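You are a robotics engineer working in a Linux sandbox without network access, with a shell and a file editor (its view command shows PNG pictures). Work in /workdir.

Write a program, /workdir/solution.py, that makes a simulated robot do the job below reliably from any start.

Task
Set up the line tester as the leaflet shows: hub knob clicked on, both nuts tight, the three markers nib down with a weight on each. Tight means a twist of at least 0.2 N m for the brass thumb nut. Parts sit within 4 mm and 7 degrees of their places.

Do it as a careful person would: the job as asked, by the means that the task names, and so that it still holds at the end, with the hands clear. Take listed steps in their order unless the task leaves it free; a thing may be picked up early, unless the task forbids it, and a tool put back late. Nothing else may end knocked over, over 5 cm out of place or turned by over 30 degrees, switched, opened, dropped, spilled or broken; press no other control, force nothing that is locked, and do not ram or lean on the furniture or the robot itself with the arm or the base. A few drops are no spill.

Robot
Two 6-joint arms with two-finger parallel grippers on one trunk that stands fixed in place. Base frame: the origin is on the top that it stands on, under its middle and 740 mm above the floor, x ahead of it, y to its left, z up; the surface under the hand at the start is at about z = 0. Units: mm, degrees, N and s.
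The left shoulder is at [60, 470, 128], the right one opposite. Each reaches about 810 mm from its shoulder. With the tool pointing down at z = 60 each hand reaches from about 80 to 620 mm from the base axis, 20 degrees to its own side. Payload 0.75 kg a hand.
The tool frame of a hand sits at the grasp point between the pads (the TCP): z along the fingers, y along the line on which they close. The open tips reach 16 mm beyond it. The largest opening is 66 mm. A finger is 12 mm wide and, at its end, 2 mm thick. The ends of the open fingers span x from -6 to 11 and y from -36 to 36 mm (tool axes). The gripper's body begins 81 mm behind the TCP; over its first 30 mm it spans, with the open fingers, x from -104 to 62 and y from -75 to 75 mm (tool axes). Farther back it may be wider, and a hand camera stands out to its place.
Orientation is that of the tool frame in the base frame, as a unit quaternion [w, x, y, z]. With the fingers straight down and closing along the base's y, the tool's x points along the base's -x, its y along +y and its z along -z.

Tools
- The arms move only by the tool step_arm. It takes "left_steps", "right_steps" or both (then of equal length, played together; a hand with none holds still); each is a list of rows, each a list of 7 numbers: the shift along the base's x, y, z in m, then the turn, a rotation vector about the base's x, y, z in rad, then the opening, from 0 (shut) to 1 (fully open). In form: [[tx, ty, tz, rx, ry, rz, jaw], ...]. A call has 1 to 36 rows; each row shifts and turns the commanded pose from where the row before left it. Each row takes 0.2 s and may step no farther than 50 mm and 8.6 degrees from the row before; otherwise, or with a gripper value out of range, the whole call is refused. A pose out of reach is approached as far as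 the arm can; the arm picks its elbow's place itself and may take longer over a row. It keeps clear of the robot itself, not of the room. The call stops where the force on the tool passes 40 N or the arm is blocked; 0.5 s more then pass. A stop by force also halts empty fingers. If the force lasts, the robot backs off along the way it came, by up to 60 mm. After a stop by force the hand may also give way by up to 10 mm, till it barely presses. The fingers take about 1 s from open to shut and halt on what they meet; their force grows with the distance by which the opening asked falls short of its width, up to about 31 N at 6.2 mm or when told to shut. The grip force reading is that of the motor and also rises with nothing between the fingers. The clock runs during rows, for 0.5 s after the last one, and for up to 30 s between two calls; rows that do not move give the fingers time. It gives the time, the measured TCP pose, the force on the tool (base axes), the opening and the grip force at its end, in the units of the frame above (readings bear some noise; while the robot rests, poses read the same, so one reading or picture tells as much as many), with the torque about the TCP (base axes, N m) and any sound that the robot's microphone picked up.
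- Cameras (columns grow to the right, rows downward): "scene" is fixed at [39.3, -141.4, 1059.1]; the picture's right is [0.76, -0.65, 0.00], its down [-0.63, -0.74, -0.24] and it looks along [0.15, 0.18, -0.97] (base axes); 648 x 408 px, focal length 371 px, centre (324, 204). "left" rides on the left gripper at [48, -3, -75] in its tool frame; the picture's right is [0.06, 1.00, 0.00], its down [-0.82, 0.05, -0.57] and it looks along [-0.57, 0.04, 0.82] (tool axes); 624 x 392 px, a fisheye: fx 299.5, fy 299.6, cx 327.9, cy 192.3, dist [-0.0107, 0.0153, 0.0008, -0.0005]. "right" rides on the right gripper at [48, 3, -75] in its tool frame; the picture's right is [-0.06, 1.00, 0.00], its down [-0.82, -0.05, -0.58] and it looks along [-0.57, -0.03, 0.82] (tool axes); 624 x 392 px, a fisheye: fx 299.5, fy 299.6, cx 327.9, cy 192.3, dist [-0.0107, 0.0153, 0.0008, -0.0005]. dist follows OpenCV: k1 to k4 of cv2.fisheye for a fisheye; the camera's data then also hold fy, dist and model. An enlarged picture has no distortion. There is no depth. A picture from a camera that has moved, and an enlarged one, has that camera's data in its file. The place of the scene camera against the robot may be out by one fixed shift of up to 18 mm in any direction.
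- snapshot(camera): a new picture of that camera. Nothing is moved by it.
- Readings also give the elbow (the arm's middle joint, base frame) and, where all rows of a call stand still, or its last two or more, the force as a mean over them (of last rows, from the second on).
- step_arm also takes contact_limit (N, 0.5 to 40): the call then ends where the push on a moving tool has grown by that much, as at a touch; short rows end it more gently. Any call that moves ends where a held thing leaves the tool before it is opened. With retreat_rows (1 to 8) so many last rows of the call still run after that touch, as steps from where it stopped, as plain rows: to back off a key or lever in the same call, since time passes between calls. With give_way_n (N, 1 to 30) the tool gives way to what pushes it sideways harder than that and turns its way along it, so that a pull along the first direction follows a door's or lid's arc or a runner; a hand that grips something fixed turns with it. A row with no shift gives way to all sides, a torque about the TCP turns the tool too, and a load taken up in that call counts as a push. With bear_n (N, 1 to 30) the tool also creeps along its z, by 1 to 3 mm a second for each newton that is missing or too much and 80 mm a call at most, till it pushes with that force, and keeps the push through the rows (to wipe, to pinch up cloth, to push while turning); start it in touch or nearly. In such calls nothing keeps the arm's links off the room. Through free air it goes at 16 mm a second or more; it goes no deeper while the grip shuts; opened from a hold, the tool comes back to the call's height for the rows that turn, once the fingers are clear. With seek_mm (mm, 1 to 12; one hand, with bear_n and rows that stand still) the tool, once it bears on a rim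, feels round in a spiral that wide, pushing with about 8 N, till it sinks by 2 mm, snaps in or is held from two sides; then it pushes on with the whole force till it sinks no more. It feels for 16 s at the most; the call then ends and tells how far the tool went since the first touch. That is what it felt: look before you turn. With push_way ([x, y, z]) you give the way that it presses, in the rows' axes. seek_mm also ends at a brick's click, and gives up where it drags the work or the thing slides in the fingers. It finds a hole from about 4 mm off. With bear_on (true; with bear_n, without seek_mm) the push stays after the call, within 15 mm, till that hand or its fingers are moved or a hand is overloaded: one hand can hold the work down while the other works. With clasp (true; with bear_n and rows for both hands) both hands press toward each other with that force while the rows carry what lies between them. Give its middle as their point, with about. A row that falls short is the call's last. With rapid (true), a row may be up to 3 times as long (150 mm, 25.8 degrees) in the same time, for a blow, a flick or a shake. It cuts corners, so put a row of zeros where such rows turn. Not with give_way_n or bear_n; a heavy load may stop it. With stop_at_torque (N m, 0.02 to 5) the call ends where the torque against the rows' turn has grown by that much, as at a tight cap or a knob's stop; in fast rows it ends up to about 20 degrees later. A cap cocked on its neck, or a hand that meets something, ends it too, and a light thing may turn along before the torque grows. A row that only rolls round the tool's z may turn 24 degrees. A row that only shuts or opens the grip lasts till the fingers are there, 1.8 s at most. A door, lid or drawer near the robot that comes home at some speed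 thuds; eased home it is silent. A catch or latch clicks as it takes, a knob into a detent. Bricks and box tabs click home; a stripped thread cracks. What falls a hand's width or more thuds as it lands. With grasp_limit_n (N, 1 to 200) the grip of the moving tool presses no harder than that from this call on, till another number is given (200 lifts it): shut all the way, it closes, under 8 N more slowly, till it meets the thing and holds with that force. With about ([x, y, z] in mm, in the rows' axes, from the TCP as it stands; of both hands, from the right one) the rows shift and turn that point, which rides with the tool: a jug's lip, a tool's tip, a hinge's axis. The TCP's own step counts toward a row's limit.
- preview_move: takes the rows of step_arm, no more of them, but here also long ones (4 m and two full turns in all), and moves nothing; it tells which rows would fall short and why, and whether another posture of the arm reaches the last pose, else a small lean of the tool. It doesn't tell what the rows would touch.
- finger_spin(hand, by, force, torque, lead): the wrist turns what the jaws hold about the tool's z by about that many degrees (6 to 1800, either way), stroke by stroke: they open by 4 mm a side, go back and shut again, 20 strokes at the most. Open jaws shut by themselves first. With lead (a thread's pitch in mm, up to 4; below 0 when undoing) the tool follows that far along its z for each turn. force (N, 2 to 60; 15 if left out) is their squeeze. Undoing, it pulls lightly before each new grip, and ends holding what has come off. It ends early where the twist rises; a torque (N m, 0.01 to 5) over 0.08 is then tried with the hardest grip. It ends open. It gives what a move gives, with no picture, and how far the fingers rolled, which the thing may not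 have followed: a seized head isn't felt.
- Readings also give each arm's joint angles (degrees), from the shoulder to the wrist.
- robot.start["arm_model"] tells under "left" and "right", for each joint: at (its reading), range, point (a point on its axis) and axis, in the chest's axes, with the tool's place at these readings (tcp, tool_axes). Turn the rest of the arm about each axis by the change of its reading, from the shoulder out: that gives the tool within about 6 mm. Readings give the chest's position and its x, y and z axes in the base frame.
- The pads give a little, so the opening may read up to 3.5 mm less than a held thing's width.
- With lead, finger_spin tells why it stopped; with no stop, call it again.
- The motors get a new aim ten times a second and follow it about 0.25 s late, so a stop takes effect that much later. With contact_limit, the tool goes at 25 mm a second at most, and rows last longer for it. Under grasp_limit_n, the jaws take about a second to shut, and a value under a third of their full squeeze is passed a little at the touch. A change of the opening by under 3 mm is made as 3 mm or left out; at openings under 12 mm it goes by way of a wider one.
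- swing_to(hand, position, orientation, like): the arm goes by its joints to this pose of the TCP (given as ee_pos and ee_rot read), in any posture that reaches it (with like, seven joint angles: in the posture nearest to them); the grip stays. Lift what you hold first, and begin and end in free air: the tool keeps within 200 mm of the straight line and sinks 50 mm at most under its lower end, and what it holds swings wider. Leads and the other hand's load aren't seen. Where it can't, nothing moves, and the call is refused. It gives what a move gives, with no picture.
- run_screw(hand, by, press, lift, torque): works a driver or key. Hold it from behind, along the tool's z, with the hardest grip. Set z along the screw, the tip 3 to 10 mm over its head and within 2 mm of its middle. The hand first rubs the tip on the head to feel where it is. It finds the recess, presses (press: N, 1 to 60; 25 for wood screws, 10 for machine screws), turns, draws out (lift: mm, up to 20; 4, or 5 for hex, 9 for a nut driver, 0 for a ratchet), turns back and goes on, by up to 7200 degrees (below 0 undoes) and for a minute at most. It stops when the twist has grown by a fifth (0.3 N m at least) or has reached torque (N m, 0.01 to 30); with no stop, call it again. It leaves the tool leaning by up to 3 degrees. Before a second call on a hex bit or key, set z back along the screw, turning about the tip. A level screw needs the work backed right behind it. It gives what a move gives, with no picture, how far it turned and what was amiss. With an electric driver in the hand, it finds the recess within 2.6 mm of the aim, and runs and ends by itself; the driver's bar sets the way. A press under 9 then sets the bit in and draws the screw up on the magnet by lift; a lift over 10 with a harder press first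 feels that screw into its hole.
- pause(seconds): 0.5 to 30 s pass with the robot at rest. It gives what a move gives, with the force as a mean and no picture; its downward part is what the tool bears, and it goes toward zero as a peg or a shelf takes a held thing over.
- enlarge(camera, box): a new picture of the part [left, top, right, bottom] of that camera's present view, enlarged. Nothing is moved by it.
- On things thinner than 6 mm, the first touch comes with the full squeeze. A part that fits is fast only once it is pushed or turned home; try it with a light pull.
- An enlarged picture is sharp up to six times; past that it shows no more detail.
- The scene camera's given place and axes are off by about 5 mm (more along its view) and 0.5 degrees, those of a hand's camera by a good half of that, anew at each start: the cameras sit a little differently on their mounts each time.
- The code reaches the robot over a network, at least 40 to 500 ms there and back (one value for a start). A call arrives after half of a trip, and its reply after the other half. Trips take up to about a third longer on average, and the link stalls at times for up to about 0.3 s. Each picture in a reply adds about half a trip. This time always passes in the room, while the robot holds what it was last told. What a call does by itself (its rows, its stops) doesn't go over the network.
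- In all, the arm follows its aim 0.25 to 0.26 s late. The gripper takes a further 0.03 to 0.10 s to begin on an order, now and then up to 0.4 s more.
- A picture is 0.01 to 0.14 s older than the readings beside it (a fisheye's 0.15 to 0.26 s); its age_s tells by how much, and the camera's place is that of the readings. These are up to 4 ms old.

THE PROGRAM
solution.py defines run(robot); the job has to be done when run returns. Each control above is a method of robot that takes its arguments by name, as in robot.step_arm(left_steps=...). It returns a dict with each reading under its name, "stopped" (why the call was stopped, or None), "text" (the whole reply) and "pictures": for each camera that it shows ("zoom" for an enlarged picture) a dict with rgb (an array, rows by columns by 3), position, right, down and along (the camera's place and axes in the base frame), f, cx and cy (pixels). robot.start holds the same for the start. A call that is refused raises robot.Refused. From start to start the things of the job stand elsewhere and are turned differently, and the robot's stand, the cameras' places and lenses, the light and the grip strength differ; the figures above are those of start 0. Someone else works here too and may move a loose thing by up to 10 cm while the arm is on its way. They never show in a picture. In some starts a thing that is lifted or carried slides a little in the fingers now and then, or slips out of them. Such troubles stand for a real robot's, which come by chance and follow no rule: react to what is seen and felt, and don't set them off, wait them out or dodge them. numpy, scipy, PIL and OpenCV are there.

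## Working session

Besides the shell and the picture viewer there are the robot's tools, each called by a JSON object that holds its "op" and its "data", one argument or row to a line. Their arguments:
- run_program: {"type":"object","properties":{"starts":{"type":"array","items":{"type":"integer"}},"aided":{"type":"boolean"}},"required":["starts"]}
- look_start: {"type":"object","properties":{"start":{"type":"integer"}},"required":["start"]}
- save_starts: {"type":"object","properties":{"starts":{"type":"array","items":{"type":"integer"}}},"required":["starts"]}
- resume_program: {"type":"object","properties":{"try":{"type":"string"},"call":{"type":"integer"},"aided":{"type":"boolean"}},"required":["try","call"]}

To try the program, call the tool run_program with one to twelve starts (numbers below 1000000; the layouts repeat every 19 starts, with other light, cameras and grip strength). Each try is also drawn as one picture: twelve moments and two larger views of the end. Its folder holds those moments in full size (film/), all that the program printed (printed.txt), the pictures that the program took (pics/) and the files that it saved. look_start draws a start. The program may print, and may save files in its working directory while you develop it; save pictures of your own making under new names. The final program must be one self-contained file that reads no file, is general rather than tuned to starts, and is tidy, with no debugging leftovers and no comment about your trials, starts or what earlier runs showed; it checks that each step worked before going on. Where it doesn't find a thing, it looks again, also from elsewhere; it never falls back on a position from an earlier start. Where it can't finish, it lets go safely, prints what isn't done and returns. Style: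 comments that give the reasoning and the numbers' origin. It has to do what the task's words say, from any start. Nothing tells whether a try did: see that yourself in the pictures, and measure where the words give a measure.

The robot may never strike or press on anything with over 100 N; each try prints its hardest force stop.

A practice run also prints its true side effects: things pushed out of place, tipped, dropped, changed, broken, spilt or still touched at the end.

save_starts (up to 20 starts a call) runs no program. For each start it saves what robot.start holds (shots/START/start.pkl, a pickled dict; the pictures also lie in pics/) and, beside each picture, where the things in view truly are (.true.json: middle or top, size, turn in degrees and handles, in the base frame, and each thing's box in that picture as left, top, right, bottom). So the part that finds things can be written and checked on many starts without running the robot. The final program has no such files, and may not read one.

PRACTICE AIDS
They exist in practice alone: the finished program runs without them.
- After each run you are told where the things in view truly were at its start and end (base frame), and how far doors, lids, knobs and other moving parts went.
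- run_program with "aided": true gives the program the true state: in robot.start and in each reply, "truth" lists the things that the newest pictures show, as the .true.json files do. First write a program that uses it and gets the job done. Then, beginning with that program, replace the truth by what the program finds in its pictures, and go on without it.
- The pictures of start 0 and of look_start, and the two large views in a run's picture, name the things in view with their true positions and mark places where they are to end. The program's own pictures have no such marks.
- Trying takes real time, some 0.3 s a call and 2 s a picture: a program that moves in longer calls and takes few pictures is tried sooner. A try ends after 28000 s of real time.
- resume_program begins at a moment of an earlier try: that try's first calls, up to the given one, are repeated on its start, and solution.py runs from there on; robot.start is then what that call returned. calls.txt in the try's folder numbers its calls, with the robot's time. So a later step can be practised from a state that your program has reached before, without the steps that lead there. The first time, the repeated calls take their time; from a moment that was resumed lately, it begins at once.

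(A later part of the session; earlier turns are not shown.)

```bash
cd /workdir; cat src/20_vision.py src/30_kit.py
```

```text
# ---------------------------------------------------------------------------
# Seeing: the known shapes are laid over the edges in a picture.
# ---------------------------------------------------------------------------

class View:
    """An enlarged (undistorted) picture and the pose of the camera that took it."""

    def __init__(self, picture):
        self.rgb = np.ascontiguousarray(picture['rgb'])
        # The square root evens out the contrast of dark and bright things.
        roots = np.float32(np.sqrt(np.arange(256) / max(np.percentile(self.rgb[::3, ::3], 70), 10)) * 100)
        self.tone = cv2.GaussianBlur(roots[self.rgb], (0, 0), 0.6)
        axes = np.c_[picture['right'], picture['down'], picture['along']]
        self.T = pose(picture['position'], rot(rotvec(axes)))
        self.f = picture['f']
        self.centre = np.array([picture['cx'], picture['cy']]) - 0.5
        self.size = np.array(self.rgb.shape[1::-1])
        self.grain = max(0.12, float(np.median(np.abs(self.tone[:, 2:] - self.tone[:, :-2]))) / 2)
        self.screens = []  # parts of the robot that are in this picture
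        self.explained = np.zeros(self.rgb.shape[:2], np.uint8)  # pixels that a search leaves aside

    @property
    def eye(self):
        return self.T[:3, 3]

    def project(self, points):
        local = (points - self.eye) @ self.T[:3, :3]
        return self.f * local[..., :2] / np.maximum(local[..., 2:], 1e-3) + self.centre

    def ray(self, pixels):
        flat = (np.asarray(pixels, float) - self.centre) / self.f
        return unit(np.concatenate([flat, np.ones_like(flat[..., :1])], -1) @ self.T[:3, :3].T)

    def inside(self, pixels, border=3):
        return np.all((pixels > border) & (pixels < self.size - 1 - border), axis=-1)

    def shows(self, points, others=(), margin=0.0, border=3):
        """Which points are in the picture, and not behind the robot or other things."""
        shown = self.inside(self.project(points), border)
        for body in [*self.screens, *others]:
            index = np.flatnonzero(shown)
            rays, middle = unit(points[index] - self.eye), body.centre - self.eye
            index = index[np.linalg.norm(np.cross(rays, middle), axis=1) < body.size + margin]
            if len(index):
                shown[index] = ~body.hides(points[index], self.eye, margin)
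        return shown

    def explain(self, bodies):
        """Sets aside the outlines of known things, so that a search does not take them for a part's."""
        self.explained[:] = 0
        for body in [*self.screens, *bodies]:
            for hull in (solid.hulls[0] for solid in body.solids):
                for corners in (apply(body.T, hull), apply(body.T, hull[hull[:, 2] == hull[:, 2].max()])):
                    depth = (corners - self.eye) @ self.T[:3, 2]
                    if depth.min() > 5:
                        outline = cv2.convexHull(self.project(corners).round().astype(np.int32))
                        cv2.polylines(self.explained, [outline], True, 1, int(min(2 * self.f / depth.mean(), 12)) + 1)

    def normals(self, points, tangents):
        pixels = self.project(points)
        along = unit(self.project(points + 0.1 * tangents) - pixels)
        return pixels, along[..., ::-1] * [1, -1]

    def colour(self, points):
        """The name of the colour at these points. The bench is near grey, which takes out the cast."""
        neutral = np.median(self.rgb[::4, ::4], axis=(0, 1))
        red, green, blue = np.median(sample(self.rgb, self.project(points)[None])[0], axis=0) / neutral + 0.05
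        if red > 1.7 * green:
            return 'red'
        return 'yellow' if red > 1.5 * blue else 'blue' if blue > 1.5 * red else 'grey'

    def contrast(self, pixels, normals, reach):
        """Strength of the colour step across each edge, at each pixel up to reach from it."""
        across = np.arange(-reach - 1, reach + 2)[None, :, None] * normals[:, None]
        along = (normals[:, ::-1] * [1, -1])[:, None]
        tone = sum(sample(self.tone, pixels[:, None] + across + k * along) for k in (-2, -1, 0, 1, 2)) / 5
        return np.sqrt(np.mean((tone[:, 2:] - tone[:, :-2]) ** 2, axis=2)) / 2

    def edges_near(self, pixels, normals, reach):
        """Offsets (pixels) of the steps across each edge, and how sure each is (0 to 1)."""
        step = self.contrast(pixels, normals, reach + 3)
        before, here, after = step[:, 2:-4], step[:, 3:-3], step[:, 4:-2]
        peak = (here > before) & (here >= after)
        offset = np.arange(-reach, reach + 1) + np.clip(
            0.5 * (after - before) / (2 * here - before - after + 1e-6), -0.5, 0.5)
        # A true edge is sharp; shadows and shading fall off over more than three pixels.
        sharp = np.maximum(here - 0.8 * np.minimum(step[:, :-6], step[:, 6:]) - self.grain, 0)
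        peak &= sample(self.explained, pixels[:, None] + offset[..., None] * normals[:, None]) == 0
        return offset, peak * sharp ** 2 / (sharp ** 2 + (0.35 + self.grain) ** 2)


def sample(image, pixels):
    pixels = np.clip(pixels, -9, 9999).astype(np.float32)
    return cv2.remap(image, pixels[..., 0], pixels[..., 1], cv2.INTER_LINEAR, borderMode=cv2.BORDER_REPLICATE)


def visible_edges(view, bodies, others=(), spacing=7, margin=0.0):
    points, tangents = [np.zeros((0, 3))], [np.zeros((0, 3))]
    for body in bodies:
        p, t = body.edges(view.eye, spacing / view.f)
        shown = view.shows(p, [b for b in (*bodies, *others) if b is not body], margin)
        points.append(p[shown])
        tangents.append(t[shown])
    points, tangents = np.vstack(points), np.vstack(tangents)
    new = view.explained[tuple(view.project(points).round().astype(int).T[::-1])] == 0
    return points[new], tangents[new]


class Fit:
    """The rigid motion that lays edges onto pictures.

    sights: (view, points, tangents) for each picture. freedom: one row (shift, turn about the
    point) for each way in which they may move, as long as the expected error. slack: the mm by
    which the pictures may disagree among themselves. Every step near an edge draws on it,
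    weighted by a bell whose width shrinks from blur to one pixel.
    """

    def __init__(self, sights, freedom, about, blur=4.0, slack=0.0):
        self.sights = [sight for sight in sights if len(sight[1])]
        self.freedom, self.about, self.slack = np.array(freedom, float).reshape(-1, 6), about, slack
        ways = len(self.freedom)
        boldness = np.concatenate([np.linalg.norm(tangents, axis=1) for _, _, tangents in sights] + [[]])
        self.amount, self.motion, self.hits = np.zeros(ways + 2 * len(self.sights)), np.eye(4), 0 * boldness
        information = prior = np.eye(len(self.amount))
        while self.sights:
            rates, offsets, sure = self.measure(int(2.5 * blur) + 2)
            change = np.zeros(len(self.amount))
            for _ in range(4):
                miss = offsets - (rates @ change)[:, None]
                pull = sure * np.exp(-0.5 * (miss / blur) ** 2)
                # Neighbouring points err alike, so each counts as good to 1.5 bell widths only.
                pull *= (boldness / (pull.sum(1) + 0.15) / (1.5 * blur) ** 2)[:, None]
                information = (rates.T * pull.sum(1)) @ rates + prior
                change += np.linalg.solve(information, rates.T @ (pull * miss).sum(1) - self.amount - change)
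            self.amount += change
            self.motion = twist(self.amount[:ways] @ self.freedom, about)
            if blur <= 0.8:
                self.hits = boldness * (sure * np.exp(-0.5 * (miss / 1.1) ** 4)).max(1)
                break
            blur = max(0.8, blur * 0.62)
        self.count = boldness.sum()
        self.share = self.hits.sum() / max(self.count, 1)
        self.evidence = self.hits.sum() - 0.45 * (boldness ** 1.5).sum()  # edges found, against edges missed
        self.spread = self.freedom.T @ np.linalg.inv(information)[:ways, :ways] @ self.freedom

    def measure(self, reach):
        """How fast each edge point moves across its edge with each amount, and the steps near it."""
        rates, offsets, sure = [], [], []
        for k, (view, points, tangents) in enumerate(self.sights):
            moved = apply(self.motion, points)
            pixels, normals = view.normals(moved, tangents @ self.motion[:3, :3].T)
            local = (moved - view.eye) @ view.T[:3, :3]
            depth = np.maximum(local[:, 2:], 5)
            lean = (normals * local[:, :2]).sum(1, keepdims=True) / depth
            gain = (np.c_[normals, -lean] * view.f / depth) @ view.T[:3, :3].T
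            nudge = np.eye(len(self.amount))[len(self.freedom) + 2 * k:][:2] * self.slack * view.f / depth.mean()
            rates.append(normals @ nudge)
            rates[-1][:, :len(self.freedom)] = (
                np.c_[gain, np.cross(moved - apply(self.motion, self.about), gain)] @ self.freedom.T)
            found = view.edges_near(pixels + nudge @ self.amount, normals, reach)
            offsets.append(found[0])
            sure.append(found[1] * view.inside(pixels)[:, None])
        return np.vstack(rates), np.vstack(offsets), np.vstack(sure)


def freedom(shifts=(), turns=()):
    return np.array([np.r_[s, 0, 0, 0] for s in shifts] + [np.r_[0, 0, 0, t] for t in turns], float)


def any_way(mm, degrees):
    return freedom(np.eye(3) * mm, np.eye(3) * degrees * DEG)


def edge_maps(view, width):
    """For eight directions, how near each pixel is to an edge across that direction."""
    dx, dy = (cv2.Sobel(view.tone, cv2.CV_32F, *order) / 8 for order in ((1, 0), (0, 1)))
    xx, xy, yy = (cv2.GaussianBlur(m.mean(2), (0, 0), 0.7) for m in (dx * dx, dx * dy, dy * dy))
    step = np.sqrt(np.hypot(xx - yy, 2 * xy))
    sharp = cv2.morphologyEx(step, cv2.MORPH_TOPHAT, np.ones((7, 7), np.uint8))
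    sharp *= step > 0.6 * cv2.dilate(step, np.ones((3, 3), np.uint8))  # a strong edge is no wider than a weak one
    sure = sharp ** 2 / (sharp ** 2 + (0.25 + view.grain) ** 2)
    sure[view.explained > 0] = 0
    twice = np.arctan2(2 * xy, xx - yy)
    maps = []
    for k in range(8):
        one = (sure * np.maximum(np.cos(twice - k * np.pi / 4), 0) ** 4).astype(np.float32)
        one = cv2.dilate(one, np.ones((2 * int(width / 2) + 1,) * 2, np.uint8))
        maps.append(cv2.GaussianBlur(one, (0, 0), max(0.4, width / 2)))
    return np.array(maps)


def direction(normals):
    return np.round(np.arctan2(normals[..., 1], normals[..., 0]) * 8 / np.pi).astype(int) % 8


def edge_scores(view, maps, pixels, normals):
    """How well edges at these pixels agree with the picture; 0 outside of it."""
    spot = np.round(np.clip(pixels, 0, view.size - 1)).astype(int)
    return maps[direction(normals), spot[..., 1], spot[..., 0]] * view.inside(pixels)


def search_turn(view, points, tangents, degrees, keep=4):
    """Turns of the scene about the camera, up to so many degrees, under which its edges fit best."""
    step = max(4.0 / view.f, degrees * DEG / 12)
    maps = edge_maps(view, step * view.f * 1.3)
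    pick = np.linspace(0, len(points) - 1, min(len(points), 250)).astype(int)
    sight, normals = points[pick] - view.eye, view.normals(points[pick], tangents[pick])[1]
    fine, coarse = (np.arange(-int(degrees * DEG / s), int(degrees * DEG / s) + 1) * s for s in (step, 1.5 * step))
    grid = np.stack(np.meshgrid(coarse, fine, fine, indexing='ij'), -1)[..., ::-1]
    grid = grid @ align(Z, unit(sight).mean(0)).T
    score = np.zeros(grid.shape[:3])
    for k, layer in enumerate(grid):
        turned = sight @ Rotation.from_rotvec(layer.reshape(-1, 3)).as_matrix().transpose(0, 2, 1)
        score[k] = edge_scores(view, maps, view.project(turned + view.eye), normals).mean(1).reshape(score.shape[1:])
    peaks = np.argwhere(score == ndimage.maximum_filter(score, 3))
    peaks = sorted(map(tuple, peaks), key=lambda index: -score[index])[:keep]
    return [twist(np.r_[0, 0, 0, grid[index]], view.eye) for index in peaks]
# ---------------------------------------------------------------------------
# The kit. Its sizes were measured in close-ups, to about 0.3 mm. The tester's frame lies on the
# bench under the spindle, with the coloured dots toward -x. A part's frame lies in the middle of
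# its foot, with z up as the leaflet has it mounted.
# ---------------------------------------------------------------------------

BOARD_TOP, PLATE_TOP, SPINDLE_TOP, POST_TOP = 9, 21, 41, 109
POSTS, DOT_X = (-114, 114), -86
HOLES = (34, -55, 74)  # loaded in this order the turntable stays level; two weights on one side tip it
STAND_RADIUS = 30
BLOCK_HOLES = [(-91, y, 13) for y in (215, 275, 335)]
PITCH, THREAD = 1.25, 7.6  # M8; a nut slides down its post to this far over the bridge

BOARD = Body([Box((-179.7, -380, 0), (139.7, 380, BOARD_TOP))])
PLATE = Body([Box((-94.6, -134.7, BOARD_TOP), (94.6, 134.7, PLATE_TOP)),
              Drum(4, PLATE_TOP, SPINDLE_TOP, (0, 1.5), foot_seen=False),
              *[Drum(4, PLATE_TOP, POST_TOP, (0, 1), (0, y), foot_seen=False) for y in POSTS],
              *[Mark(5.3, PLATE_TOP, at=(DOT_X, y)) for y in HOLES]])
HOLDERS = [Body([Box((-107, 198, BOARD_TOP), (-73, 352, 64), seen=False)]),  # the markers' block
           Body([Drum(STAND_RADIUS, BOARD_TOP, 39, at=(50, -270), seen=False),  # the card's stand and its peg
                 Drum(6, 39, 47, at=(50, -270), seen=False)]),
           Body([Box((-176, y - 7, BOARD_TOP), (-124, y + 7, 19), seen=False) for y in (-70, 70)])]  # bridge rests
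CLOTH = [(28, -444), (8, -444), (-45, -492), (-45, -640), (15, -700), (100, -560), (85, -482)]
KEEP_OFF = [Body([Hull([(x, y, z) for x, y in CLOTH for z in (0, 15)] + [*circle(50, 50, 8, (15, -550))[0]]),
                  Box((-110, -645, 0), (-45, -484, 30), seen=False)]),
            Body([Hull([(x, y, z) for x, z in ((163, 0), (298, 282), (330, 0)) for y in (-20, 412)])])]  # leaflet

# How a part may be found resting: (tilt of its axis in degrees, height over what is under it,
# number of headings to try). 26 degrees is a part with one side on the board's edge.
STANDS = [(0, 0, 1)]
TUMBLES = [(0, 0, 1), (26, 0, 8), (90, 0, 16), (180, 0, 1)]


class Kind(Body):
    """A sort of part. It is gripped across width, at one of the heights in grips."""

    def __init__(self, name, colour, shapes, width, grips, stances, seldom=(), count=1):
        super().__init__(shapes)
        self.name, self.colour, self.count = name, colour, count
        self.width, self.grips, self.stances, self.seldom = width, grips, stances, seldom
        self.height, self.middle = self.corners[:, 2].max(), self.middle * Z
        self.kind, self.mounted, self.evidence = self, False, 0.0


RING = Kind('bearing ring', 'yellow', [Drum(16, 0, 8), Mark(4.5, 8, 1, 1), Mark(4.5, 0, -1, 1)],
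            32, (8, 9.5), [(0, 0, 1), (26, 0, 12)], [(50, 0, 12), (90, 0, 16)])
TURNTABLE = Kind('turntable', 'grey', [Drum(85, 0, 8), Drum(8, 8, 30, (0, 1.5), foot_seen=False)],
                 16, (19,), STANDS, [(5, 0, 12), (10, 0, 12)])
CARD = Kind('card', 'grey', [Drum(80, 0, 2), Mark(8.75, 2)],
            2, (), [(0, 30, 1)], [(0, 0, 1), (8, 0, 12), (16, 0, 12)])
KNOB = Kind('hub knob', 'red', [Drum(14, 0, 24, (0, 1.5)), Mark(8.2, 0, -1, 1)], 28, (14,), TUMBLES)
SLEEVE = Kind('sleeve', 'grey', [Drum(10, 0, 58, side=0.7), Mark(4.5, 58, 1, 1), Mark(4.5, 0, -1, 1)],
              20, (44, 30), [(0, 0, 1), (90, 0, 15)], [(78, 0, 24)], count=2)
BRIDGE = Kind('bridge', 'yellow', [Box((-20, -130, 0), (20, 130, 12)),
                                   *[Mark(11.9, 12, 1, 1, (0, y)) for y in HOLES],
                                   *[Mark(4.75, 12, 1, 1, (0, y)) for y in POSTS]],
              40, (5,), [(0, 10, 1)], [(0, 0, 120), (0, 10, 120)])
NUT = Kind('nut', 'yellow', [Drum(12.75, 4, 15.2), Drum(8.2, 0, 4), Mark(4.3, 15.2), Mark(4.3, 0, -1)],
           26, (10, 13, 6.5), TUMBLES, [(38, 0, 12)], count=2)
BUSH = Kind('bush', 'grey', [Drum(15, 12, 28), Drum(11.5, 0, 12), Mark(8.5, 28, 1, 2), Mark(8.5, 0, -1)],
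            30, (23, 20, 16), TUMBLES, count=3)
MARKERS = {colour: Kind(name + ' marker', colour, [Drum(8, 122, 138, (0, 1)), Drum(8, 18, 122), Drum(3, 0, 18, seen=False)],
                        16, (120,), [(0, 4, 1)], [(90, 0, 60), (82, 0, 60)])
           for name, colour in (('black', 'grey'), ('blue', 'blue'), ('red', 'red'))}
WEIGHT = Kind('weight', 'grey', [Drum(12.5, 13, 22, (0, 1.5), side=FAINT), Drum(12.5, 0, 13, side=FAINT),
                                 Mark(8.4, 0, -1, 1)], 25, (12,), TUMBLES, count=3)
FLAT = [TURNTABLE, CARD, BRIDGE]  # others may come to lie on these
SMALL = [RING, KNOB, SLEEVE, NUT, BUSH, *MARKERS.values(), WEIGHT]


def span(part, hold):
    """A part's size between the pads, which may hold it by its sides or by its ends."""
    return part.height if abs(hold[1, 2]) > 0.7 else part.width


@functools.lru_cache(None)
def surface(kind):
    """Points all over a part, near enough to each other that no post passes between them."""
    axes = (np.linspace(a, b, int((b - a) / 7) + 2) for a, b in zip(kind.corners.min(0), kind.corners.max(0)))
    grid = np.array(list(itertools.product(*axes)))
    return np.vstack([kind.corners, grid[kind.distance(grid) < 0.1]])
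```

```bash
cd /workdir; cat src/40_arm.py src/45_hand.py
```

```text
# ---------------------------------------------------------------------------
# The arm: kinematics, what its readings truly mean, and its moves.
# ---------------------------------------------------------------------------

UPPER_ARM, FOREARM, HAND = np.array([59.55, 0, 300]), 300.0, 199.7  # from robot.start['arm_model']


class Kinematics:
    """Waist, shoulder, elbow, forearm roll, wrist pitch and tool roll, signed as on the right arm."""

    def __init__(self, start, side):
        model = start['arm_model'][side]
        self.shoulder = np.round(np.add(start['chest position'], model['point'][1]))
        self.signs = np.array([1, 0, 0, 1, 0, 1]) * (np.sign(model['axis'][0][2]) - 1) + 1
        self.limits = np.sort(np.delete(model['range'], 2, axis=0) * self.signs[:, None]) * DEG

    def from_reading(self, degrees):
        return np.delete(degrees, 2) * self.signs * DEG

    def to_reading(self, q):
        return np.insert(q * self.signs / DEG, 2, 0).tolist()

    def chain(self, q, longer=(0, 0)):
        """Elbow, wrist and tool pose."""
        R = rz(q[0]) @ ry(q[1])
        elbow = self.shoulder + R @ (UPPER_ARM + longer[0] * Z)
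        R = R @ ry(q[2])
        wrist = elbow + R[:, 2] * (FOREARM + longer[1])
        R = R @ rz(q[3]) @ ry(q[4]) @ rz(q[5])
        return elbow, wrist, pose(wrist + R[:, 2] * HAND, R)

    def forward(self, q):
        return self.chain(q)[2]

    def inverse(self, T, near=None):
        """Joint angles for a tool pose, or None out of reach. The wrist bends down, or as in near."""
        wrist = T[:3, 3] - T[:3, 2] * HAND - self.shoulder
        upper, crook = np.hypot(UPPER_ARM[0], UPPER_ARM[2]), np.arctan2(UPPER_ARM[0], UPPER_ARM[2])
        cosine = (wrist @ wrist - upper ** 2 - FOREARM ** 2) / (2 * upper * FOREARM)
        if abs(cosine) > 1:
            return None
        waist, elbow = np.arctan2(wrist[1], wrist[0]), np.arccos(cosine)
        lean = (np.arctan2(np.hypot(wrist[0], wrist[1]), wrist[2])
                - np.arctan2(FOREARM * np.sin(elbow), upper + FOREARM * cosine))
        M = (rz(waist) @ ry(lean + elbow)).T @ T[:3, :3]
        q = np.array([waist, lean - crook, elbow + crook, np.arctan2(M[1, 2], M[0, 2]),
                      np.arccos(np.clip(M[2, 2], -1, 1)), np.arctan2(M[2, 1], -M[2, 0])])
        if near is not None and near[4] < 0:
            q = q * [1, 1, 1, 1, -1, 1] + np.pi * np.array([0, 0, 0, 1, 0, 1])
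        return q if near is None else near + (q - near + np.pi) % (2 * np.pi) - np.pi

    def room(self, q):
        """Degrees to the nearest joint stop, to a straight elbow or to a straight wrist."""
        if q is None:
            return -99.0
        stops = min((q - self.limits[:, 0]).min(), (self.limits[:, 1] - q).min())
        return min(stops / DEG, (q[2] / DEG - 24) * 0.6, abs(q[4]) / DEG - 14)


class Calibration:
    """Where the tool truly is for a given reading: a Kalman filter fed by the hand's camera.

    The state: six joint offsets, the sag of shoulder, elbow and wrist, two link lengths, the
    arm's place against the tester, the tool's seat on the wrist, and a local rest that is
    forgotten as the arm moves on.
    """

    LOCAL = np.r_[[0.7] * 3, [0.15 * DEG] * 3]
    DOUBT = np.r_[[2.5 * DEG] * 6, [0.7 * DEG] * 3, 3, 3, 12, 12, 2, [1] * 3, [0.4 * DEG] * 3, LOCAL]

    def __init__(self, kinematics):
        self.kinematics, self.where = kinematics, None
        self.state, self.covariance = np.zeros(len(self.DOUBT)), np.diag(self.DOUBT ** 2)

    def lasting_state(self):
        return np.r_[self.state[:20], np.zeros(6)]

    def true_pose(self, q, state=None):
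        s = self.state if state is None else state
        sag = s[6:9] * [np.sin(q[1] + 0.2) + 0.6 * np.sin(q[1] + q[2]), np.sin(q[1] + q[2]),
                        np.cos(q[1] + q[2]) * np.sin(q[4]) + np.sin(q[1] + q[2]) * np.cos(q[3]) * np.cos(q[4])]
        T = self.kinematics.chain(q + s[:6] + [0, sag[0], sag[1], 0, sag[2], 0], s[9:11])[2]
        T = pose(s[11:14]) @ T @ pose(s[14:17], rot(s[17:20]))
        return twist(s[20:], T[:3, 3]) @ T

    def joints_for(self, T, near=None, rounds=3):
        """The joint readings at which the tool truly has this pose, or None out of reach."""
        aim = T
        for _ in range(rounds):
            q = self.kinematics.inverse(aim, near)
            if q is None:
                return None
            aim = aim @ inv(self.true_pose(q)) @ T
        return self.kinematics.inverse(aim, q)

    def move_to(self, q):
        kept = 1.0 if self.where is None else np.exp(-length((q - self.where) * [1, 1, 1, 0.5, 0.5, 0.3]) / 0.6)
        scale = np.r_[np.ones(20), np.full(6, kept)]
        self.state, self.where = self.state * scale, q
        self.covariance = self.covariance * np.outer(scale, scale)
        self.covariance[20:, 20:] += np.diag(self.LOCAL ** 2) * (1.03 - kept ** 2)

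    def rates(self, q):
        T = self.true_pose(q)
        return np.array([difference(self.true_pose(q, self.state + step), T) / step.max()
                         for step in np.diag(self.DOUBT * 1e-3)]).T

    def doubt(self, q):
        """The expected error of the tool's pose, as the freedom of a fit."""
        H = self.rates(q)
        return np.linalg.cholesky(H @ self.covariance @ H.T).T

    def learn(self, q, seen, spread):
        before = self.state
        spread = spread + np.diag(np.r_[[0.1] * 3, [0.02 * DEG] * 3] ** 2)
        for _ in range(3):
            H = self.rates(q)
            gain = self.covariance @ H.T @ np.linalg.inv(H @ self.covariance @ H.T + spread)
            self.state = before + gain @ (difference(seen, self.true_pose(q)) + H @ (self.state - before))
        rest = np.eye(len(before)) - gain @ H
        self.covariance = rest @ self.covariance @ rest.T + gain @ spread @ gain.T


class Lens:
    """Turns a wanted field of view into the box that enlarge takes."""

    def __init__(self, picture):
        self.focal = np.array([picture['f'], picture.get('fy', picture['f'])])
        self.centre = np.array([picture['cx'], picture['cy']])
        self.size = np.array(np.shape(picture['rgb'])[1::-1])
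        self.fisheye = picture.get('model') == 'fisheye'

    def box(self, direction, half):
        """A flat box about a direction in the camera's axes; the picture comes back taller."""
        middle = direction[:2] / max(direction[2], 0.2 * length(direction))
        flat = middle + np.array([[-half, 0], [0, 0], [half, 0]])
        if self.fisheye:
            radius = np.linalg.norm(flat, axis=1, keepdims=True) + 1e-9
            flat = flat * np.arctan(radius) / radius
        pixels = flat * self.focal + self.centre
        row = np.clip((pixels[:, 1].min() + pixels[:, 1].max()) / 2, 1, self.size[1] - 1)
        left = np.clip(pixels[0, 0], 0, self.size[0] - 40)
        right = np.clip(pixels[2, 0], left + 40, self.size[0])
        return [int(round(v)) for v in (left, row - 1, right, row + 1)]
# ---------------------------------------------------------------------------
# The hand: its shape, its moves and its camera.
# ---------------------------------------------------------------------------

OPEN = 66.0
# Sections through a finger, measured with the other hand's camera: z, the span of x, and the
# inner and outer face counted from half the opening.
FINGER = np.array([(15.6, -1.5, 8.5, 0, 1.7), (-4.4, -8.7, 11.8, 0.5, 12.2), (-38, -20, 17, 3, 21),
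                   (-50, -27, 27, 3, 23), (-78, -19, 19, 3, 23)])
# The fingers' rail, its drive, the two cameras and the wrist.
PALM = [Box((-20, -75, -108), (20, 75, -80)), Box((0, -30, -108), (38, 30, -80)),
        Box((43, -13, -95), (63, 13, -70)), Box((-104, -22, -140), (-55, 22, -92)),
        Box((-33, -33, -230), (33, 33, -108))]
PAD = np.array([2.5, 0, 9])  # where on the pads a part's axis is to lie
TIP = np.array([3.3, 0, 15.8])  # the end of the shut fingers
AHEAD = np.array([0, -0.36, 1])  # in a hand camera's axes, the middle of the band that the fingers leave free


class Trouble(Exception):
    """A step did not go as planned. It is tried again after a fresh look at the bench."""


class NoWay(Trouble):
    """Raised before anything has moved."""


@functools.lru_cache(None)
def gripper(opening):
    """The gripper as solids, to tell what it hides."""
    sections = [[(x, opening / 2 + y, z) for x in (x0 - 1, x1 + 1) for y in (y0 - 0.5, y1 + 1)]
                for z, x0, x1, y0, y1 in FINGER + [1, 0, 0, 0, 0]]
    fingers = [Hull(np.array(a + b) * [1, side, 1]) for a, b in zip(sections, sections[1:]) for side in (-1, 1)]
    return Body(fingers + [PALM[0], *PALM[3:]])


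@functools.lru_cache(None)
def gripper_skin(opening):
    """Points on the gripper, and the room that each wants: none at the tips, 7 mm at the palm."""
    points = []
    for z in (15.6, 12, 8, 4, 0, -4.4, -10, -16, -23, -30, -38, -44, -50, -60, -70):
        x0, x1, y0, y1 = (np.interp(-z, -FINGER[:, 0], FINGER[:, k]) for k in range(1, 5))
        points += [(x, side * (opening / 2 + y), z) for x in np.linspace(x0, x1, 3 if z > 0 else 5)
                   for y in (y0, y1) for side in (-1, 1)]
    for box in PALM:
        grid = np.array(list(itertools.product(*(np.linspace(a, b, int((b - a) / 22) + 2)
                                                 for a, b in zip(box.low, box.high)))))
        points += grid[box.distance(grid) > -1].tolist()
    points = np.array(points)
    return points, np.interp(-points[:, 2], (-16, 10, 80), (0, 1, 7))


def eased(count):
    return (1 - np.cos(np.arange(1, count + 1) * np.pi / count)) / 2


def droop(q):
    """How far the arm's own weight turns each joint past its command (command against reading)."""
    forearm = q[1] + q[2]
    return DEG * np.array([0, 0.8 * np.sin(q[1] + 0.2) + 0.5 * np.sin(forearm) + 0.1, 0.4 * np.sin(forearm),
                           -0.7 * np.sin(forearm) * np.sin(q[3]) * np.sin(q[4]),
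                           0.7 * (np.cos(forearm) * np.sin(q[4]) + np.sin(forearm) * np.cos(q[3]) * np.cos(q[4])), 0])


class Hand:
    """One arm. q is what its joints read, and T where its tool then truly is."""

    DRAG = np.array([0.18, 0.6, 0.28, 0.2, 0.2, 0.2]) * DEG  # friction stops a joint this far short
    REST = np.array([0, -18, 92, 0, 100, 0]) * DEG  # folded up beside the board, the tool 300 mm high
    LEVEL = np.array([0, -25, 135, 0, -25, 0]) * DEG  # the same with the wrist bent up, for the card

    def __init__(self, robot, side):
        self.robot, self.side = robot, side
        self.kinematics = Kinematics(robot.start, side)
        self.calibration = Calibration(self.kinematics)
        self.q = self.kinematics.from_reading(robot.start[side + '_joint angles'])
        self.snaps = 0  # how often a push fit was heard to go home
        self.read(robot.start)
        picture = robot.start['pictures'][side]
        self.lens = Lens(picture)
        self.mount = self.given_mount = inv(self.kinematics.forward(self.q)) @ View(picture).T
        self.jaw, self.trim = OPEN, np.zeros(6)
        self.part = self.hold = self.source = None  # what is in the fingers, its pose in the tool's frame, and where it lay
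        self.taken_at = None  # the tool's pose when it was picked up
        self.lose_track()

    @property
    def T(self):
        return self.calibration.true_pose(self.q)

    @property
    def aim(self):
        return self.calibration.true_pose(self.wanted)

    def read(self, reply):
        axes = Rotation.from_quat(np.roll(reply[self.side + '_ee_rot'], -1)).as_matrix()
        q = self.kinematics.inverse(pose(reply[self.side + '_ee_pos'], axes),
                                    self.kinematics.from_reading(reply[self.side + '_joint angles']))
        self.q = self.q if q is None else q
        self.width = reply[self.side + '_grip_width']
        self.twist = -np.dot(reply[self.side + '_ft_torque'], axes[:, 2])
        self.snaps += bool(re.search('heard.*(snap|click)', reply.get('text', '')))
        return reply

    def lose_track(self):
        """After a stop or a move of the robot's own, its command is known only from the readings."""
        self.wanted, self.heading, self.in_step = self.q, np.zeros(6), False
        self.command = self.kinematics.forward(self.q - droop(self.q))

    def swing_to(self, q):
        """Rows are relative; this is the one call that sets the command outright."""
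        command = self.kinematics.forward(q - droop(q))
        try:
            self.read(self.robot.swing_to(
                hand=self.side, position=command[:3, 3].tolist(), like=self.kinematics.to_reading(q),
                orientation=np.roll(Rotation.from_matrix(command[:3, :3]).as_quat(), 1).tolist()))
        except self.robot.Refused:
            return False
        self.lose_track()
        if length(self.q - q) < 5 * DEG:
            self.wanted, self.command, self.in_step = q, command, True
        return self.in_step

    def get_in_step(self):
        """If this is refused, the estimate is still good to a few mm, which the next approach takes up."""
        return self.in_step or self.swing_to(self.wanted)

    def play(self, rows, **options):
        for k in range(0, len(rows), 36):
            steps = [[*map(float, row), self.jaw / OPEN] for row in rows[k:k + 36]]
            reply = self.read(self.robot.step_arm(**{self.side + '_steps': steps}, **options))
            if reply['stopped'] or 'out of reach' in reply['text']:
                self.lose_track()
                if 'torque grew' in reply['text']:
                    break
                if self.part and 'left the tool' in reply['text']:
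                    self.part.T, self.part = self.T @ self.hold, None
                raise Trouble(f'the {self.side} arm stopped: {reply["stopped"] or "out of reach"}')
        return reply

    def follow(self, postures, still=1):
        """Goes through the postures, one a row, with the command set ahead by droop and friction."""
        rows = []
        for q in postures:
            self.heading = np.clip(self.heading + (q - self.wanted) / (0.1 * DEG), -1, 1)
            command = self.kinematics.forward(q - droop(q) + self.heading * self.DRAG + self.trim)
            step = difference(command, self.command)
            count = int(max(length(step[:3]) / 48, length(step[3:]) / (8.4 * DEG))) + 1
            rows += [step * [1e-3, 1e-3, 1e-3, 1, 1, 1] / count] * count
            self.wanted, self.command = q, command
        return self.play(rows + [np.zeros(6)] * still)

    def swing(self, a, b, pace=22):
        """Postures from a to b, on average about pace mm apart at the hand, slow at both ends."""
        span = length((b - a) * [450, 450, 350, 200, 200, 220])
        return [a + (b - a) * share for share in eased(int(span / pace) + 2)] if span > 0.5 else []

    def joints_for(self, T, near=None):
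        q = self.calibration.joints_for(T, self.wanted if near is None else near)
        if self.kinematics.room(q) < -3:
            raise Trouble(f'a pose is out of the {self.side} arm\'s reach')
        return q

    def glide(self, T, pace=8, still=1):
        """Moves the tool straight to T."""
        start = self.aim
        step = difference(T, start)
        count = int((length(step[:3]) + 150 * length(step[3:])) / pace) + 2
        return self.follow([self.joints_for(between(start, T, share)) for share in eased(count)], still)

    def approach(self, T, run_up=12):
        """Comes down to T from run_up mm above it, and returns by how much the tool missed it.

        A joint with friction ends in the same place only if it comes from the same side. So each
        gets a short run-up in the sense in which it is to go on, and what it misses by is added
        to its command from then on.
        """
        q = self.joints_for(T)
        run = q - self.joints_for(shift(z=run_up) @ T, q)
        run = np.where(run < 0, -1, 1) * np.maximum(np.abs(run), 0.4 * DEG)
        self.follow(self.swing(self.wanted, q - run, 14) + [q - run * rest for rest in (1, 0.6, 0.3, 0.1, 0)], 2)
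        # Only part of it: the encoders count in steps of 0.09 degrees, which is 0.7 mm at the hand.
        self.trim = np.clip(self.trim + 0.6 * (q - self.q), -2 * DEG, 2 * DEG)
        return difference(self.T, T)

    def slacken(self):
        """Takes the allowance for friction out of the command, so that the arm follows what it holds."""
        self.heading = np.zeros(6)
        self.follow([self.wanted], 0)

    def roll(self, turn, pace=23, still=0, **options):
        """Turns the last joint alone, pace degrees a row. Returns whether it got there before a twist stopped it."""
        count, axis = int(abs(turn) / DEG / pace) + 1, self.command[:3, 2]
        self.command, self.wanted = self.command @ pose(axes=rz(turn)), self.wanted + turn * np.eye(6)[5]
        return not self.play([np.r_[0, 0, 0, axis * turn / count]] * count + [np.zeros(6)] * still, **options)['stopped']

    def set_jaw(self, opening):
        self.jaw = float(np.clip(opening, 0, OPEN))
        return self.play([np.zeros(6)] * 2)

    def body(self):
        return gripper(round(self.width)).at(self.T)

    def links(self):
        """The upper arm and the forearm, as generous drums."""
        joints = [self.kinematics.shoulder, *self.kinematics.chain(self.q)[:2]]
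        return [LINK.at(pose(a, align(Z, b - a))) for a, b in zip(joints, joints[1:])]

    def skin(self, q, opening):
        """Points on the gripper and in the forearm at a posture, and the room that each wants."""
        T = self.calibration.true_pose(q)
        points, room = gripper_skin(round(opening))
        forearm = np.linspace(self.kinematics.chain(q)[0], apply(T, -HAND * Z), 9)
        return np.vstack([apply(T, points), forearm]), np.r_[room, np.full(9, 50)]

    def look(self, point, radius):
        """A picture of so many mm round a point."""
        local = apply(inv(self.T @ self.mount), point)
        return self.picture(local, np.clip(radius / max(local[2], 1), 0.17, 0.95))

    def picture(self, direction, half):
        view = View(self.robot.enlarge(camera=self.side, box=self.lens.box(direction, half))['pictures']['zoom'])
        q = self.kinematics.inverse(view.T @ inv(self.given_mount), self.q)
        self.q = self.q if q is None else q
        self.calibration.move_to(self.q)
        return self.place(view)

    def place(self, view):
        view.T = self.T @ self.mount
        if self.part:
            self.part.T = self.T @ self.hold
        view.screens = [self.body()]
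        return view

    def find_own_fingers(self):
        """The camera sits some mm off its given place; the fingertips' outline tells where."""
        sights = []
        for opening in (20, OPEN):
            self.set_jaw(opening)
            view = self.look(apply(self.T, 10 * Z), 52)
            view.T = self.given_mount
            near, far = (np.array([x, self.width / 2 - 0.16, 15.6]) for x in (8.5, -1.5))
            outer = near + 1.7 * Y
            outline = [(near, far), (near, outer), (far, far + (-7.2, 2, -20)), (outer, outer + (3.3, 10.5, -20))]
            edges = [line(a * (1, side, 1), b * (1, side, 1), 1.2) for a, b in outline for side in (-1, 1)]
            sights.append((view, *map(np.vstack, zip(*edges))))
        fits = []
        for offset in itertools.product((-2.5, 0, 2.5), (-2.5, 0, 2.5), (-2, 2)):
            start = pose(self.given_mount[:3, :3] @ offset)
            fit = Fit([(v, apply(start, p), t) for v, p, t in sights], any_way(3, 0.1), self.given_mount[:3, 3], 7)
            fits.append((fit.share, fit.motion @ start))
        share, motion = max(fits, key=lambda entry: entry[0])
        if share > 0.7:
            self.mount = inv(motion) @ self.given_mount
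        return share > 0.7


LINK = Body([Drum(55, -40, 340, seen=False)])
```

```bash
cd /workdir; cat src/48_search.py; cat src/60_plan.py
```

```text
# ---------------------------------------------------------------------------
# Finding parts: every kind is tried in every stance on every 3 mm of the bench, in all pictures
# at once; the best places are then fitted.
# ---------------------------------------------------------------------------

CELL = 3


@functools.lru_cache(None)
def outlines(kind):
    """48 edge points and tangents all round a part, seen from 0, 10, ... 180 degrees off its axis."""
    table = np.zeros((19, 2, 48, 3))
    for k in range(19):
        axes = ry(k * 10 * DEG * (kind is not BRIDGE))
        points, tangents = kind.edges(kind.middle + 500 * axes[:, 2], 0.003)
        down, right, _ = ((points - kind.middle) @ axes).T
        order = np.argsort(np.arctan2(down + right, down - right))
        boldness = np.cumsum(np.linalg.norm(tangents[order], axis=1))
        pick = order[np.searchsorted(boldness, (np.arange(48) + 0.5) / 48 * boldness[-1])]
        table[k] = points[pick] - kind.middle, tangents[pick]
    return table


def resting(kind, tilt, heading, point=(0, 0, 0)):
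    """The pose of a part that rests with its middle over a point of a level surface."""
    T = pose(axes=rz(heading) @ ry(tilt)) @ pose(-kind.middle)
    return pose(point - apply(T, kind.corners)[:, 2].min() * Z) @ T


def stance_scores(view, parts, cells, shown):
    """How well each of the parts, moved from the origin to each cell, fits the picture's edges."""
    scale = view.f / np.median((cells[shown] - view.eye) @ view.T[:3, 2])
    maps = edge_maps(view, max(2, 0.8 * CELL * scale))
    # Print and folds have edges everywhere, so only what stands out from its surroundings counts.
    maps -= cv2.GaussianBlur(maps.mean(0), (0, 0), 8 * scale)
    maps = np.pad(maps * 100, ((0, 0), (250, 250), (250, 250))).astype(np.int8)
    strides = np.array([1, maps.shape[2]])
    own, centres = np.array([part.T[:3, :3].T for part in parts]), np.array([part.centre for part in parts])
    tables = np.array([outlines(part.kind) for part in parts])
    turned = np.array([part.kind is not BRIDGE for part in parts])[:, None, None]
    scores = np.zeros((*shown.shape, len(parts)), np.float32)
    for i, j in itertools.product(range(0, shown.shape[0], 12), range(0, shown.shape[1], 12)):
        tile = np.s_[i:i + 12, j:j + 12]  # within these 36 mm a part looks the same
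        spots = cells[tile][shown[tile]]
        if len(spots):
            middle = spots.mean(0)
            sight = unit(view.eye - middle - centres)
            across = unit(np.cross(own[:, 2], sight))
            axes = np.where(turned, np.stack([np.cross(across, own[:, 2]), across, own[:, 2]], 1), own)
            off_axis = np.round(np.arccos((sight * own[:, 2]).sum(1)) / (10 * DEG)).astype(int)
            edges = tables[np.arange(len(parts)), off_axis] @ axes[:, None]
            pixels, normals = view.normals(edges[:, 0] + centres[:, None] + middle, edges[:, 1])
            offsets = np.round(pixels - view.project(middle + centres)[:, None]).astype(int) @ strides
            offsets += direction(normals) * maps[0].size
            starts = (np.round(view.project(spots[:, None] + centres)).astype(int) + 250) @ strides
            sides = maps.take(offsets.T[:, None] + starts, mode='clip').reshape(4, 12, *starts.shape).sum(1, np.int16)
            # The roots favour a part that shows on all four sides over one long edge that fits well.
            scores[tile][shown[tile]] = np.sqrt(np.maximum(sides, 0)).mean(0) ** 2 / 1200
    return scores


def likely_parts(views, parts, cells, shown, apart):
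    """The best few places for each kind and tilt among parts, each with the views that show it."""
    scores = sum(stance_scores(view, parts, cells, mask) for view, mask in zip(views, shown) if mask.any())
    scores /= np.sum(shown, axis=0)[..., None] + 0.5
    groups = [(part.kind, round(part.T[2, 2], 2)) for part in parts]
    for group in dict.fromkeys(groups):
        index = np.flatnonzero([each == group for each in groups])
        best = scores[..., index].max(2)
        peaks = np.argwhere((best == ndimage.maximum_filter(best, 2 * apart // CELL + 1)) & (best > 0.1))
        left = 1 + 3 * group[0].count
        for i, j in sorted(peaks, key=lambda peak: -best[tuple(peak)])[:60]:
            seen_in = [view for view, mask in zip(views, shown) if mask[i, j]]
            part = parts[index[scores[i, j, index].argmax()]]
            part = part.at(pose(cells[i, j]) @ part.T)
            if has_colour(part, seen_in):
                yield part, seen_in
                left -= 1
            if not left:
                break


def end_for_end(part):
    return part.at(part.T @ twist(np.r_[0, 0, 0, np.pi * (Z if part.kind is BRIDGE else X)], part.middle))


def look_alikes(part):
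    """The turns of a part that have much the same outline: a lying weight's is nearly a square."""
    count = 1 if abs(part.T[2, 2]) > 0.3 and part.kind is not BRIDGE else 4 if part.kind in (WEIGHT, KNOB, BUSH) else 2
    return [part.at(twist(np.r_[0, 0, 0, 2 * np.pi * k / count * Z], part.centre) @ part.T) for k in range(count)]


def has_colour(part, views):
    corners = part.solids[0].hulls[0]
    points = apply(part.T, 0.7 * corners + 0.3 * corners.mean(0))
    votes = [view.colour(points[shown]) for view in views if (shown := view.shows(points)).mean() > 0.45]
    if part.kind in MARKERS.values():  # glare can turn any cap grey, but nothing turns the black one red or blue
        votes = [vote for vote in votes if vote in ('red', 'blue')] or votes
    return bool(votes) and 2 * votes.count(part.colour) >= len(votes)


def fit_part(part, views, others, moves, blur, slack=0.4):
    """Moves a part onto its edges in the pictures. Its outline changes as it turns, hence twice."""
    for width in (blur, min(blur, 5 * slack)):
        sights = [(view, *visible_edges(view, [part], others, spacing=5, margin=0.7)) for view in views]
        fit = Fit(sights, moves, part.centre, width, slack * (len(views) > 1))
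        part.T = fit.motion @ part.T
    return fit


def refit(part, view, others, moves):
    """Fits a part in one close-up: from where it is believed to be, else from the best of many starts."""
    believed, about = part.T, part.centre
    points, tangents = visible_edges(view, [part], others, spacing=12)
    fits = [(0, fit_part(part, [view], others, moves, 3), part.T)]
    if fits[0][1].share < 0.8 and len(points):
        # Half of the starts only shift the part, since that is the likelier error.
        amounts = np.random.default_rng(0).normal(size=(3000, len(moves)))
        amounts[::2, 3:] = 0
        motions, surprise = amounts @ moves, 0.004 * (amounts ** 2).sum(1)
        moved = points + motions[:, None, :3] + np.cross(motions[:, None, 3:], points - about)
        scores = edge_scores(view, edge_maps(view, 4), view.project(moved), view.normals(points, tangents)[1])
        for k in np.argsort(surprise - np.average(scores, 1, np.linalg.norm(tangents, axis=1)))[:4]:
            part.T = twist(motions[k], about) @ believed
            fits.append((0.02 + surprise[k], fit_part(part, [view], others, moves, 3), part.T))
    _, fit, part.T = max(fits, key=lambda entry: entry[1].share - entry[0])
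    return fit


def leeway(part, mm):
    """How a resting part may differ from where it is believed to be."""
    axis = part.T[:3, 2]
    if abs(axis[2]) < 0.05:
        turns = [8 * Z, 0.5 * np.cross(axis, Z)]
    elif abs(axis[2]) < 0.997:
        turns = [*(7 * part.T[:3, :2].T)]
    else:
        turns = [*(part.T[:3, :2].T * (1.5 if part.kind in MARKERS.values() else 0.2))]
    return freedom([mm * X, mm * Y, 1.3 * Z], np.array(turns + [2 * Z] * (part.kind is BRIDGE)) * DEG)

# ---------------------------------------------------------------------------
# Planning: which hand takes a part, how, and where it is set down in between.
# ---------------------------------------------------------------------------

SPARE = 10  # the jaws open this much wider than a part: five times the hand's error on each side
# The card is wider than the jaws, so it is pinched 7 mm inside its rim. The jaws come on at one
# opening, and let it down onto the turntable at another, the widest that clears the turntable.
CARD_GRIP, CARD_TAKE, CARD_LEAVE = 73, 22, 40


@functools.lru_cache(None)
def holds(kind):
    """Poses of a part in the tool's frame: its axis crosses the pads, at every 10 degrees, the first from straight above.

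    A small part that lies where its sides are out of reach can still be had by its ends.
    """
    spins = (90, -90) if kind is BRIDGE else (0,)
    endwise = [pose(PAD, rot(side * 90 * DEG * X)) @ pose(-kind.middle) for side in (-1, 1) if kind.size < 40]
    return [pose(PAD * (Z if kind is NUT and not pitch else 1), ry((180 + pitch) * DEG) @ rz(spin * DEG)) @ shift(z=-grip)
            for pitch in range(0, 360, 10) for grip in kind.grips for spin in spins] + endwise


def rim_grip(side, pitch=0):
    """The tool's pose on the card's rim, pointing at its middle, with the camera on one side."""
    return pose((-CARD_GRIP, 0, 1), ry((90 + pitch) * DEG) @ rz(side * 90 * DEG)) @ pose(-PAD)


def backward(tool):
    """The level direction in which a slanting tool is drawn back."""
    return -unit(tool[:3, 2] * [1, 1, 0])


class Planner:
    def __init__(self, bench):
        self.bench = bench
        self.failed = []  # tool poses at which something went wrong

    def reach(self, hand, tools, near, slack=0):
        """The cost of keeping near the joints' stops or a failed pose along these poses, and their postures."""
        postures = []
        for tool in tools:
            near = hand.calibration.joints_for(tool, near, 1)
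            postures.append(near)
            if hand.kinematics.room(near) < 3 - slack:
                return np.inf, None
        room = min(map(hand.kinematics.room, postures))
        shunned = sum(np.exp(-length(difference(tools[0], T) / (50, 50, 150, 0.5, 0.5, 0.5)) ** 2) for T in self.failed)
        return 4 * np.exp(-room / 6) + 0.1 * (abs(near[3]) + abs(near[5])) + 3 * shunned, postures

    def squeeze(self, hand, q, offsets, opening, obstacles, slack):
        """The cost of coming near to things, with the hand in a posture and shifted from there."""
        points, room = hand.skin(q, opening)
        gaps = self.bench.gaps(np.vstack([points + offset for offset in offsets]), np.tile(room, len(offsets)), obstacles)
        return 3 * np.exp(-gaps / 2.5).sum() if gaps.min() > 0.4 - slack else np.inf

    def roomiest(self, hand, options, *setting):
        """The cost and tool pose of the best option: (cost so far, posture, tool pose, offsets on its way in)."""
        best = np.inf, None
        for cost, q, tool, offsets in sorted(options, key=lambda option: option[0]):
            if cost + 0.4 < best[0] and cost + self.squeeze(hand, q, offsets[:1], *setting) < best[0]:
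                cost += self.squeeze(hand, q, offsets, *setting)
                best = min(best, (cost, tool), key=lambda entry: entry[0])
        return best

    def station(self, hand, part, T, hold, rise, slack=0):
        """The best turn about a part's axis from which to hold it at T: the cost and the tool's pose.

        slack (mm, and degrees at the joints) is given up once the part is held, since no hold is quite as planned.
        """
        options = []
        for spin in range(0, 1 if part.kind is BRIDGE else 360, 15):
            tool = T @ pose(axes=rz(spin * DEG)) @ inv(hold)
            if tool[2, 2] < 0.04 * slack - 0.42 and abs(tool[2, 1]) < 0.3 + 0.05 * slack:
                cost, postures = self.reach(hand, (tool, shift(z=rise) @ tool), hand.REST, slack)
                # A steep tool is steadier, and a camera that looks down sees more of the board.
                cost += 2.5 * (1 + tool[2, 2]) + 3 * abs(tool[2, 1]) + 3 * abs(hold[1, 2]) + 1 + (tool @ hand.mount)[2, 2]
                if postures:
                    options.append((cost, postures[0], tool, np.outer((0, 14, 30), Z)))
        obstacles = self.bench.things(part) + self.bench.furniture + [part.at(T)]
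        return self.roomiest(hand, options, min(OPEN, span(part, hold) + SPARE), obstacles, slack)

    def card_station(self, hand, T, grips, opening, left_out, slack=0):
        """The best side from which to hold the card at T, in one of these grips."""
        options = []
        for heading, (rank, grip) in itertools.product(range(0, 360, 6), enumerate(grips)):
            tool = T @ pose(axes=rz(heading * DEG)) @ grip
            back = backward(tool)
            offsets = [-3 * Z, 15 * back, 30 * back, 25 * Z]
            cost, postures = self.reach(hand, (tool, pose(30 * back) @ tool, shift(z=70) @ tool), hand.LEVEL, slack)
            if postures:
                options.append((cost + 1.2 * rank, postures[0], tool, offsets))
        obstacles = [body for body in self.bench.things() + self.bench.furniture if body not in left_out]
        return self.roomiest(hand, options, opening, obstacles, slack)

    def card_place(self, hand, seat, hold, left_out, slack=0):
        """The fingers' rail reaches 75 mm under the card, so the card goes on tilted, far rim first."""
        grips = [pose((0, 0, 80 * np.sin(tilt * DEG)), ry(tilt * DEG)) @ inv(hold) for tilt in (10.5, 12, 13.5, 15)]
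        return self.card_station(hand, seat, grips, CARD_LEAVE, left_out, slack)

    def card_leg(self, card, seat, left_out=()):
        """Cost, hand, hold and the tool's pose at the pick."""
        legs = []
        for hand, side in itertools.product(self.bench.hands, (-1, 1)):
            grips, hold = [rim_grip(side, pitch) for pitch in (14, 24, 28, 32, 36)], inv(rim_grip(side))
            cost, tool = self.card_station(hand, card.T, grips, CARD_TAKE, [card, *left_out])
            if tool is not None:
                legs.append((cost + self.card_place(hand, seat, hold, [card, *left_out])[0], hand, hold, tool))
        return min(legs, key=lambda leg: leg[0], default=(np.inf,))

    def stations(self, part, T, rise, only=None, slack=0):
        """For each hand and hold with which a part can be had at T, the cost and the tool's pose."""
        keys = only or itertools.product(self.bench.hands, range(len(holds(part.kind))))
        found = {(hand, k): self.station(hand, part, T, holds(part.kind)[k], rise, slack) for hand, k in keys}
        return {key: entry for key, entry in found.items() if entry[1] is not None}

    def free_spots(self, part, wishes):
        """For each wished point, a level and roomy place near it."""
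        bench = self.bench
        spots = apply(bench.frame, list(itertools.product(range(-240, 130, 12), range(-432, 433, 12), [0])))
        rim = circle(part.size + 10, 0, 8)[0]
        around = np.array([bench.heights(spots + step, bench.landmarks + bench.holders[:len(HOLDERS)]) for step in rim])
        spots = (spots + around[0][:, None] * Z)[(np.ptp(around, axis=0) < 1) & (around[0] < BOARD_TOP + 1)]
        room = np.min([body.distance(spots + 15 * Z) for body in bench.things(part)[2:] + bench.furniture[1:]], axis=0)
        spots, room = spots[room > part.size + 10], np.minimum(room[room > part.size + 10], 55 + part.size)
        best = {np.argmax(room - 0.2 * np.linalg.norm(spots - wish, axis=1)) for wish in wishes if len(spots)}
        return spots[list(best)]

    def free_places(self, part, lying):
        """Poses in which a part could be set down, near where it is or where both arms reach."""
        stances = [(0, 0)] * (part.kind not in MARKERS.values()) + [(90, heading) for heading in range(0, 360, 45)] * lying
        wishes = [part.centre, *(np.array([260, y, 0]) for y in (0, -110, 110))]
        return [resting(part.kind, tilt * DEG, heading * DEG, spot)
                for spot in self.free_spots(part, wishes) for tilt, heading in stances]

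    def first_leg(self, part, seat, rise, slack=0):
        """Cost, hand, hold, the tool's pose at the pick, and the part's next place on its way to the seat.

        A part that neither hand can take there in one hold is set down on the way, standing or
        lying, and taken anew: that passes it to the other hand, or turns it over.
        """
        toppled = bool(part.T[2, 2] < 0.5)
        starts = [part.T] + [end_for_end(part).T] * (part.kind in (RING, SLEEVE) and toppled)
        only = [(hand, 0) for hand in self.bench.hands] if part.kind is NUT else None  # spun about the tool's z
        if part.kind is WEIGHT:  # it must find its marker by sight alone, so the camera has to look down within 46 degrees
            only = [(hand, k) for hand in self.bench.hands for k, hold in enumerate(holds(WEIGHT))
                    if (inv(hold) @ hand.mount)[2, 2] < -0.69]
        picks = [self.stations(part, T, self.bench.rise(part), slack=slack) for T in starts]
        onward = [(0, seat, self.stations(part, seat, rise, only, slack))]

        def best_leg(*places):
            legs = [(4 + rest + cost + there[key][0], key[0], holds(part.kind)[key[1]], tool, T)
                    for stations in places for rest, T, there in onward
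                    for key, (cost, tool) in stations.items() if key in there]
            return min(legs, key=lambda leg: leg[0], default=(np.inf,))

        if best_leg(*picks)[0] > 10 + min((cost for stations in picks for cost, _ in stations.values()), default=np.inf):
            stops = [(T, self.stations(part, T, 35)) for T in self.free_places(part, toppled)]
            for _ in range(2):
                onward = onward[:1] + [(best_leg(stations)[0], T, stations) for T, stations in stops]
        return best_leg(*picks)
```

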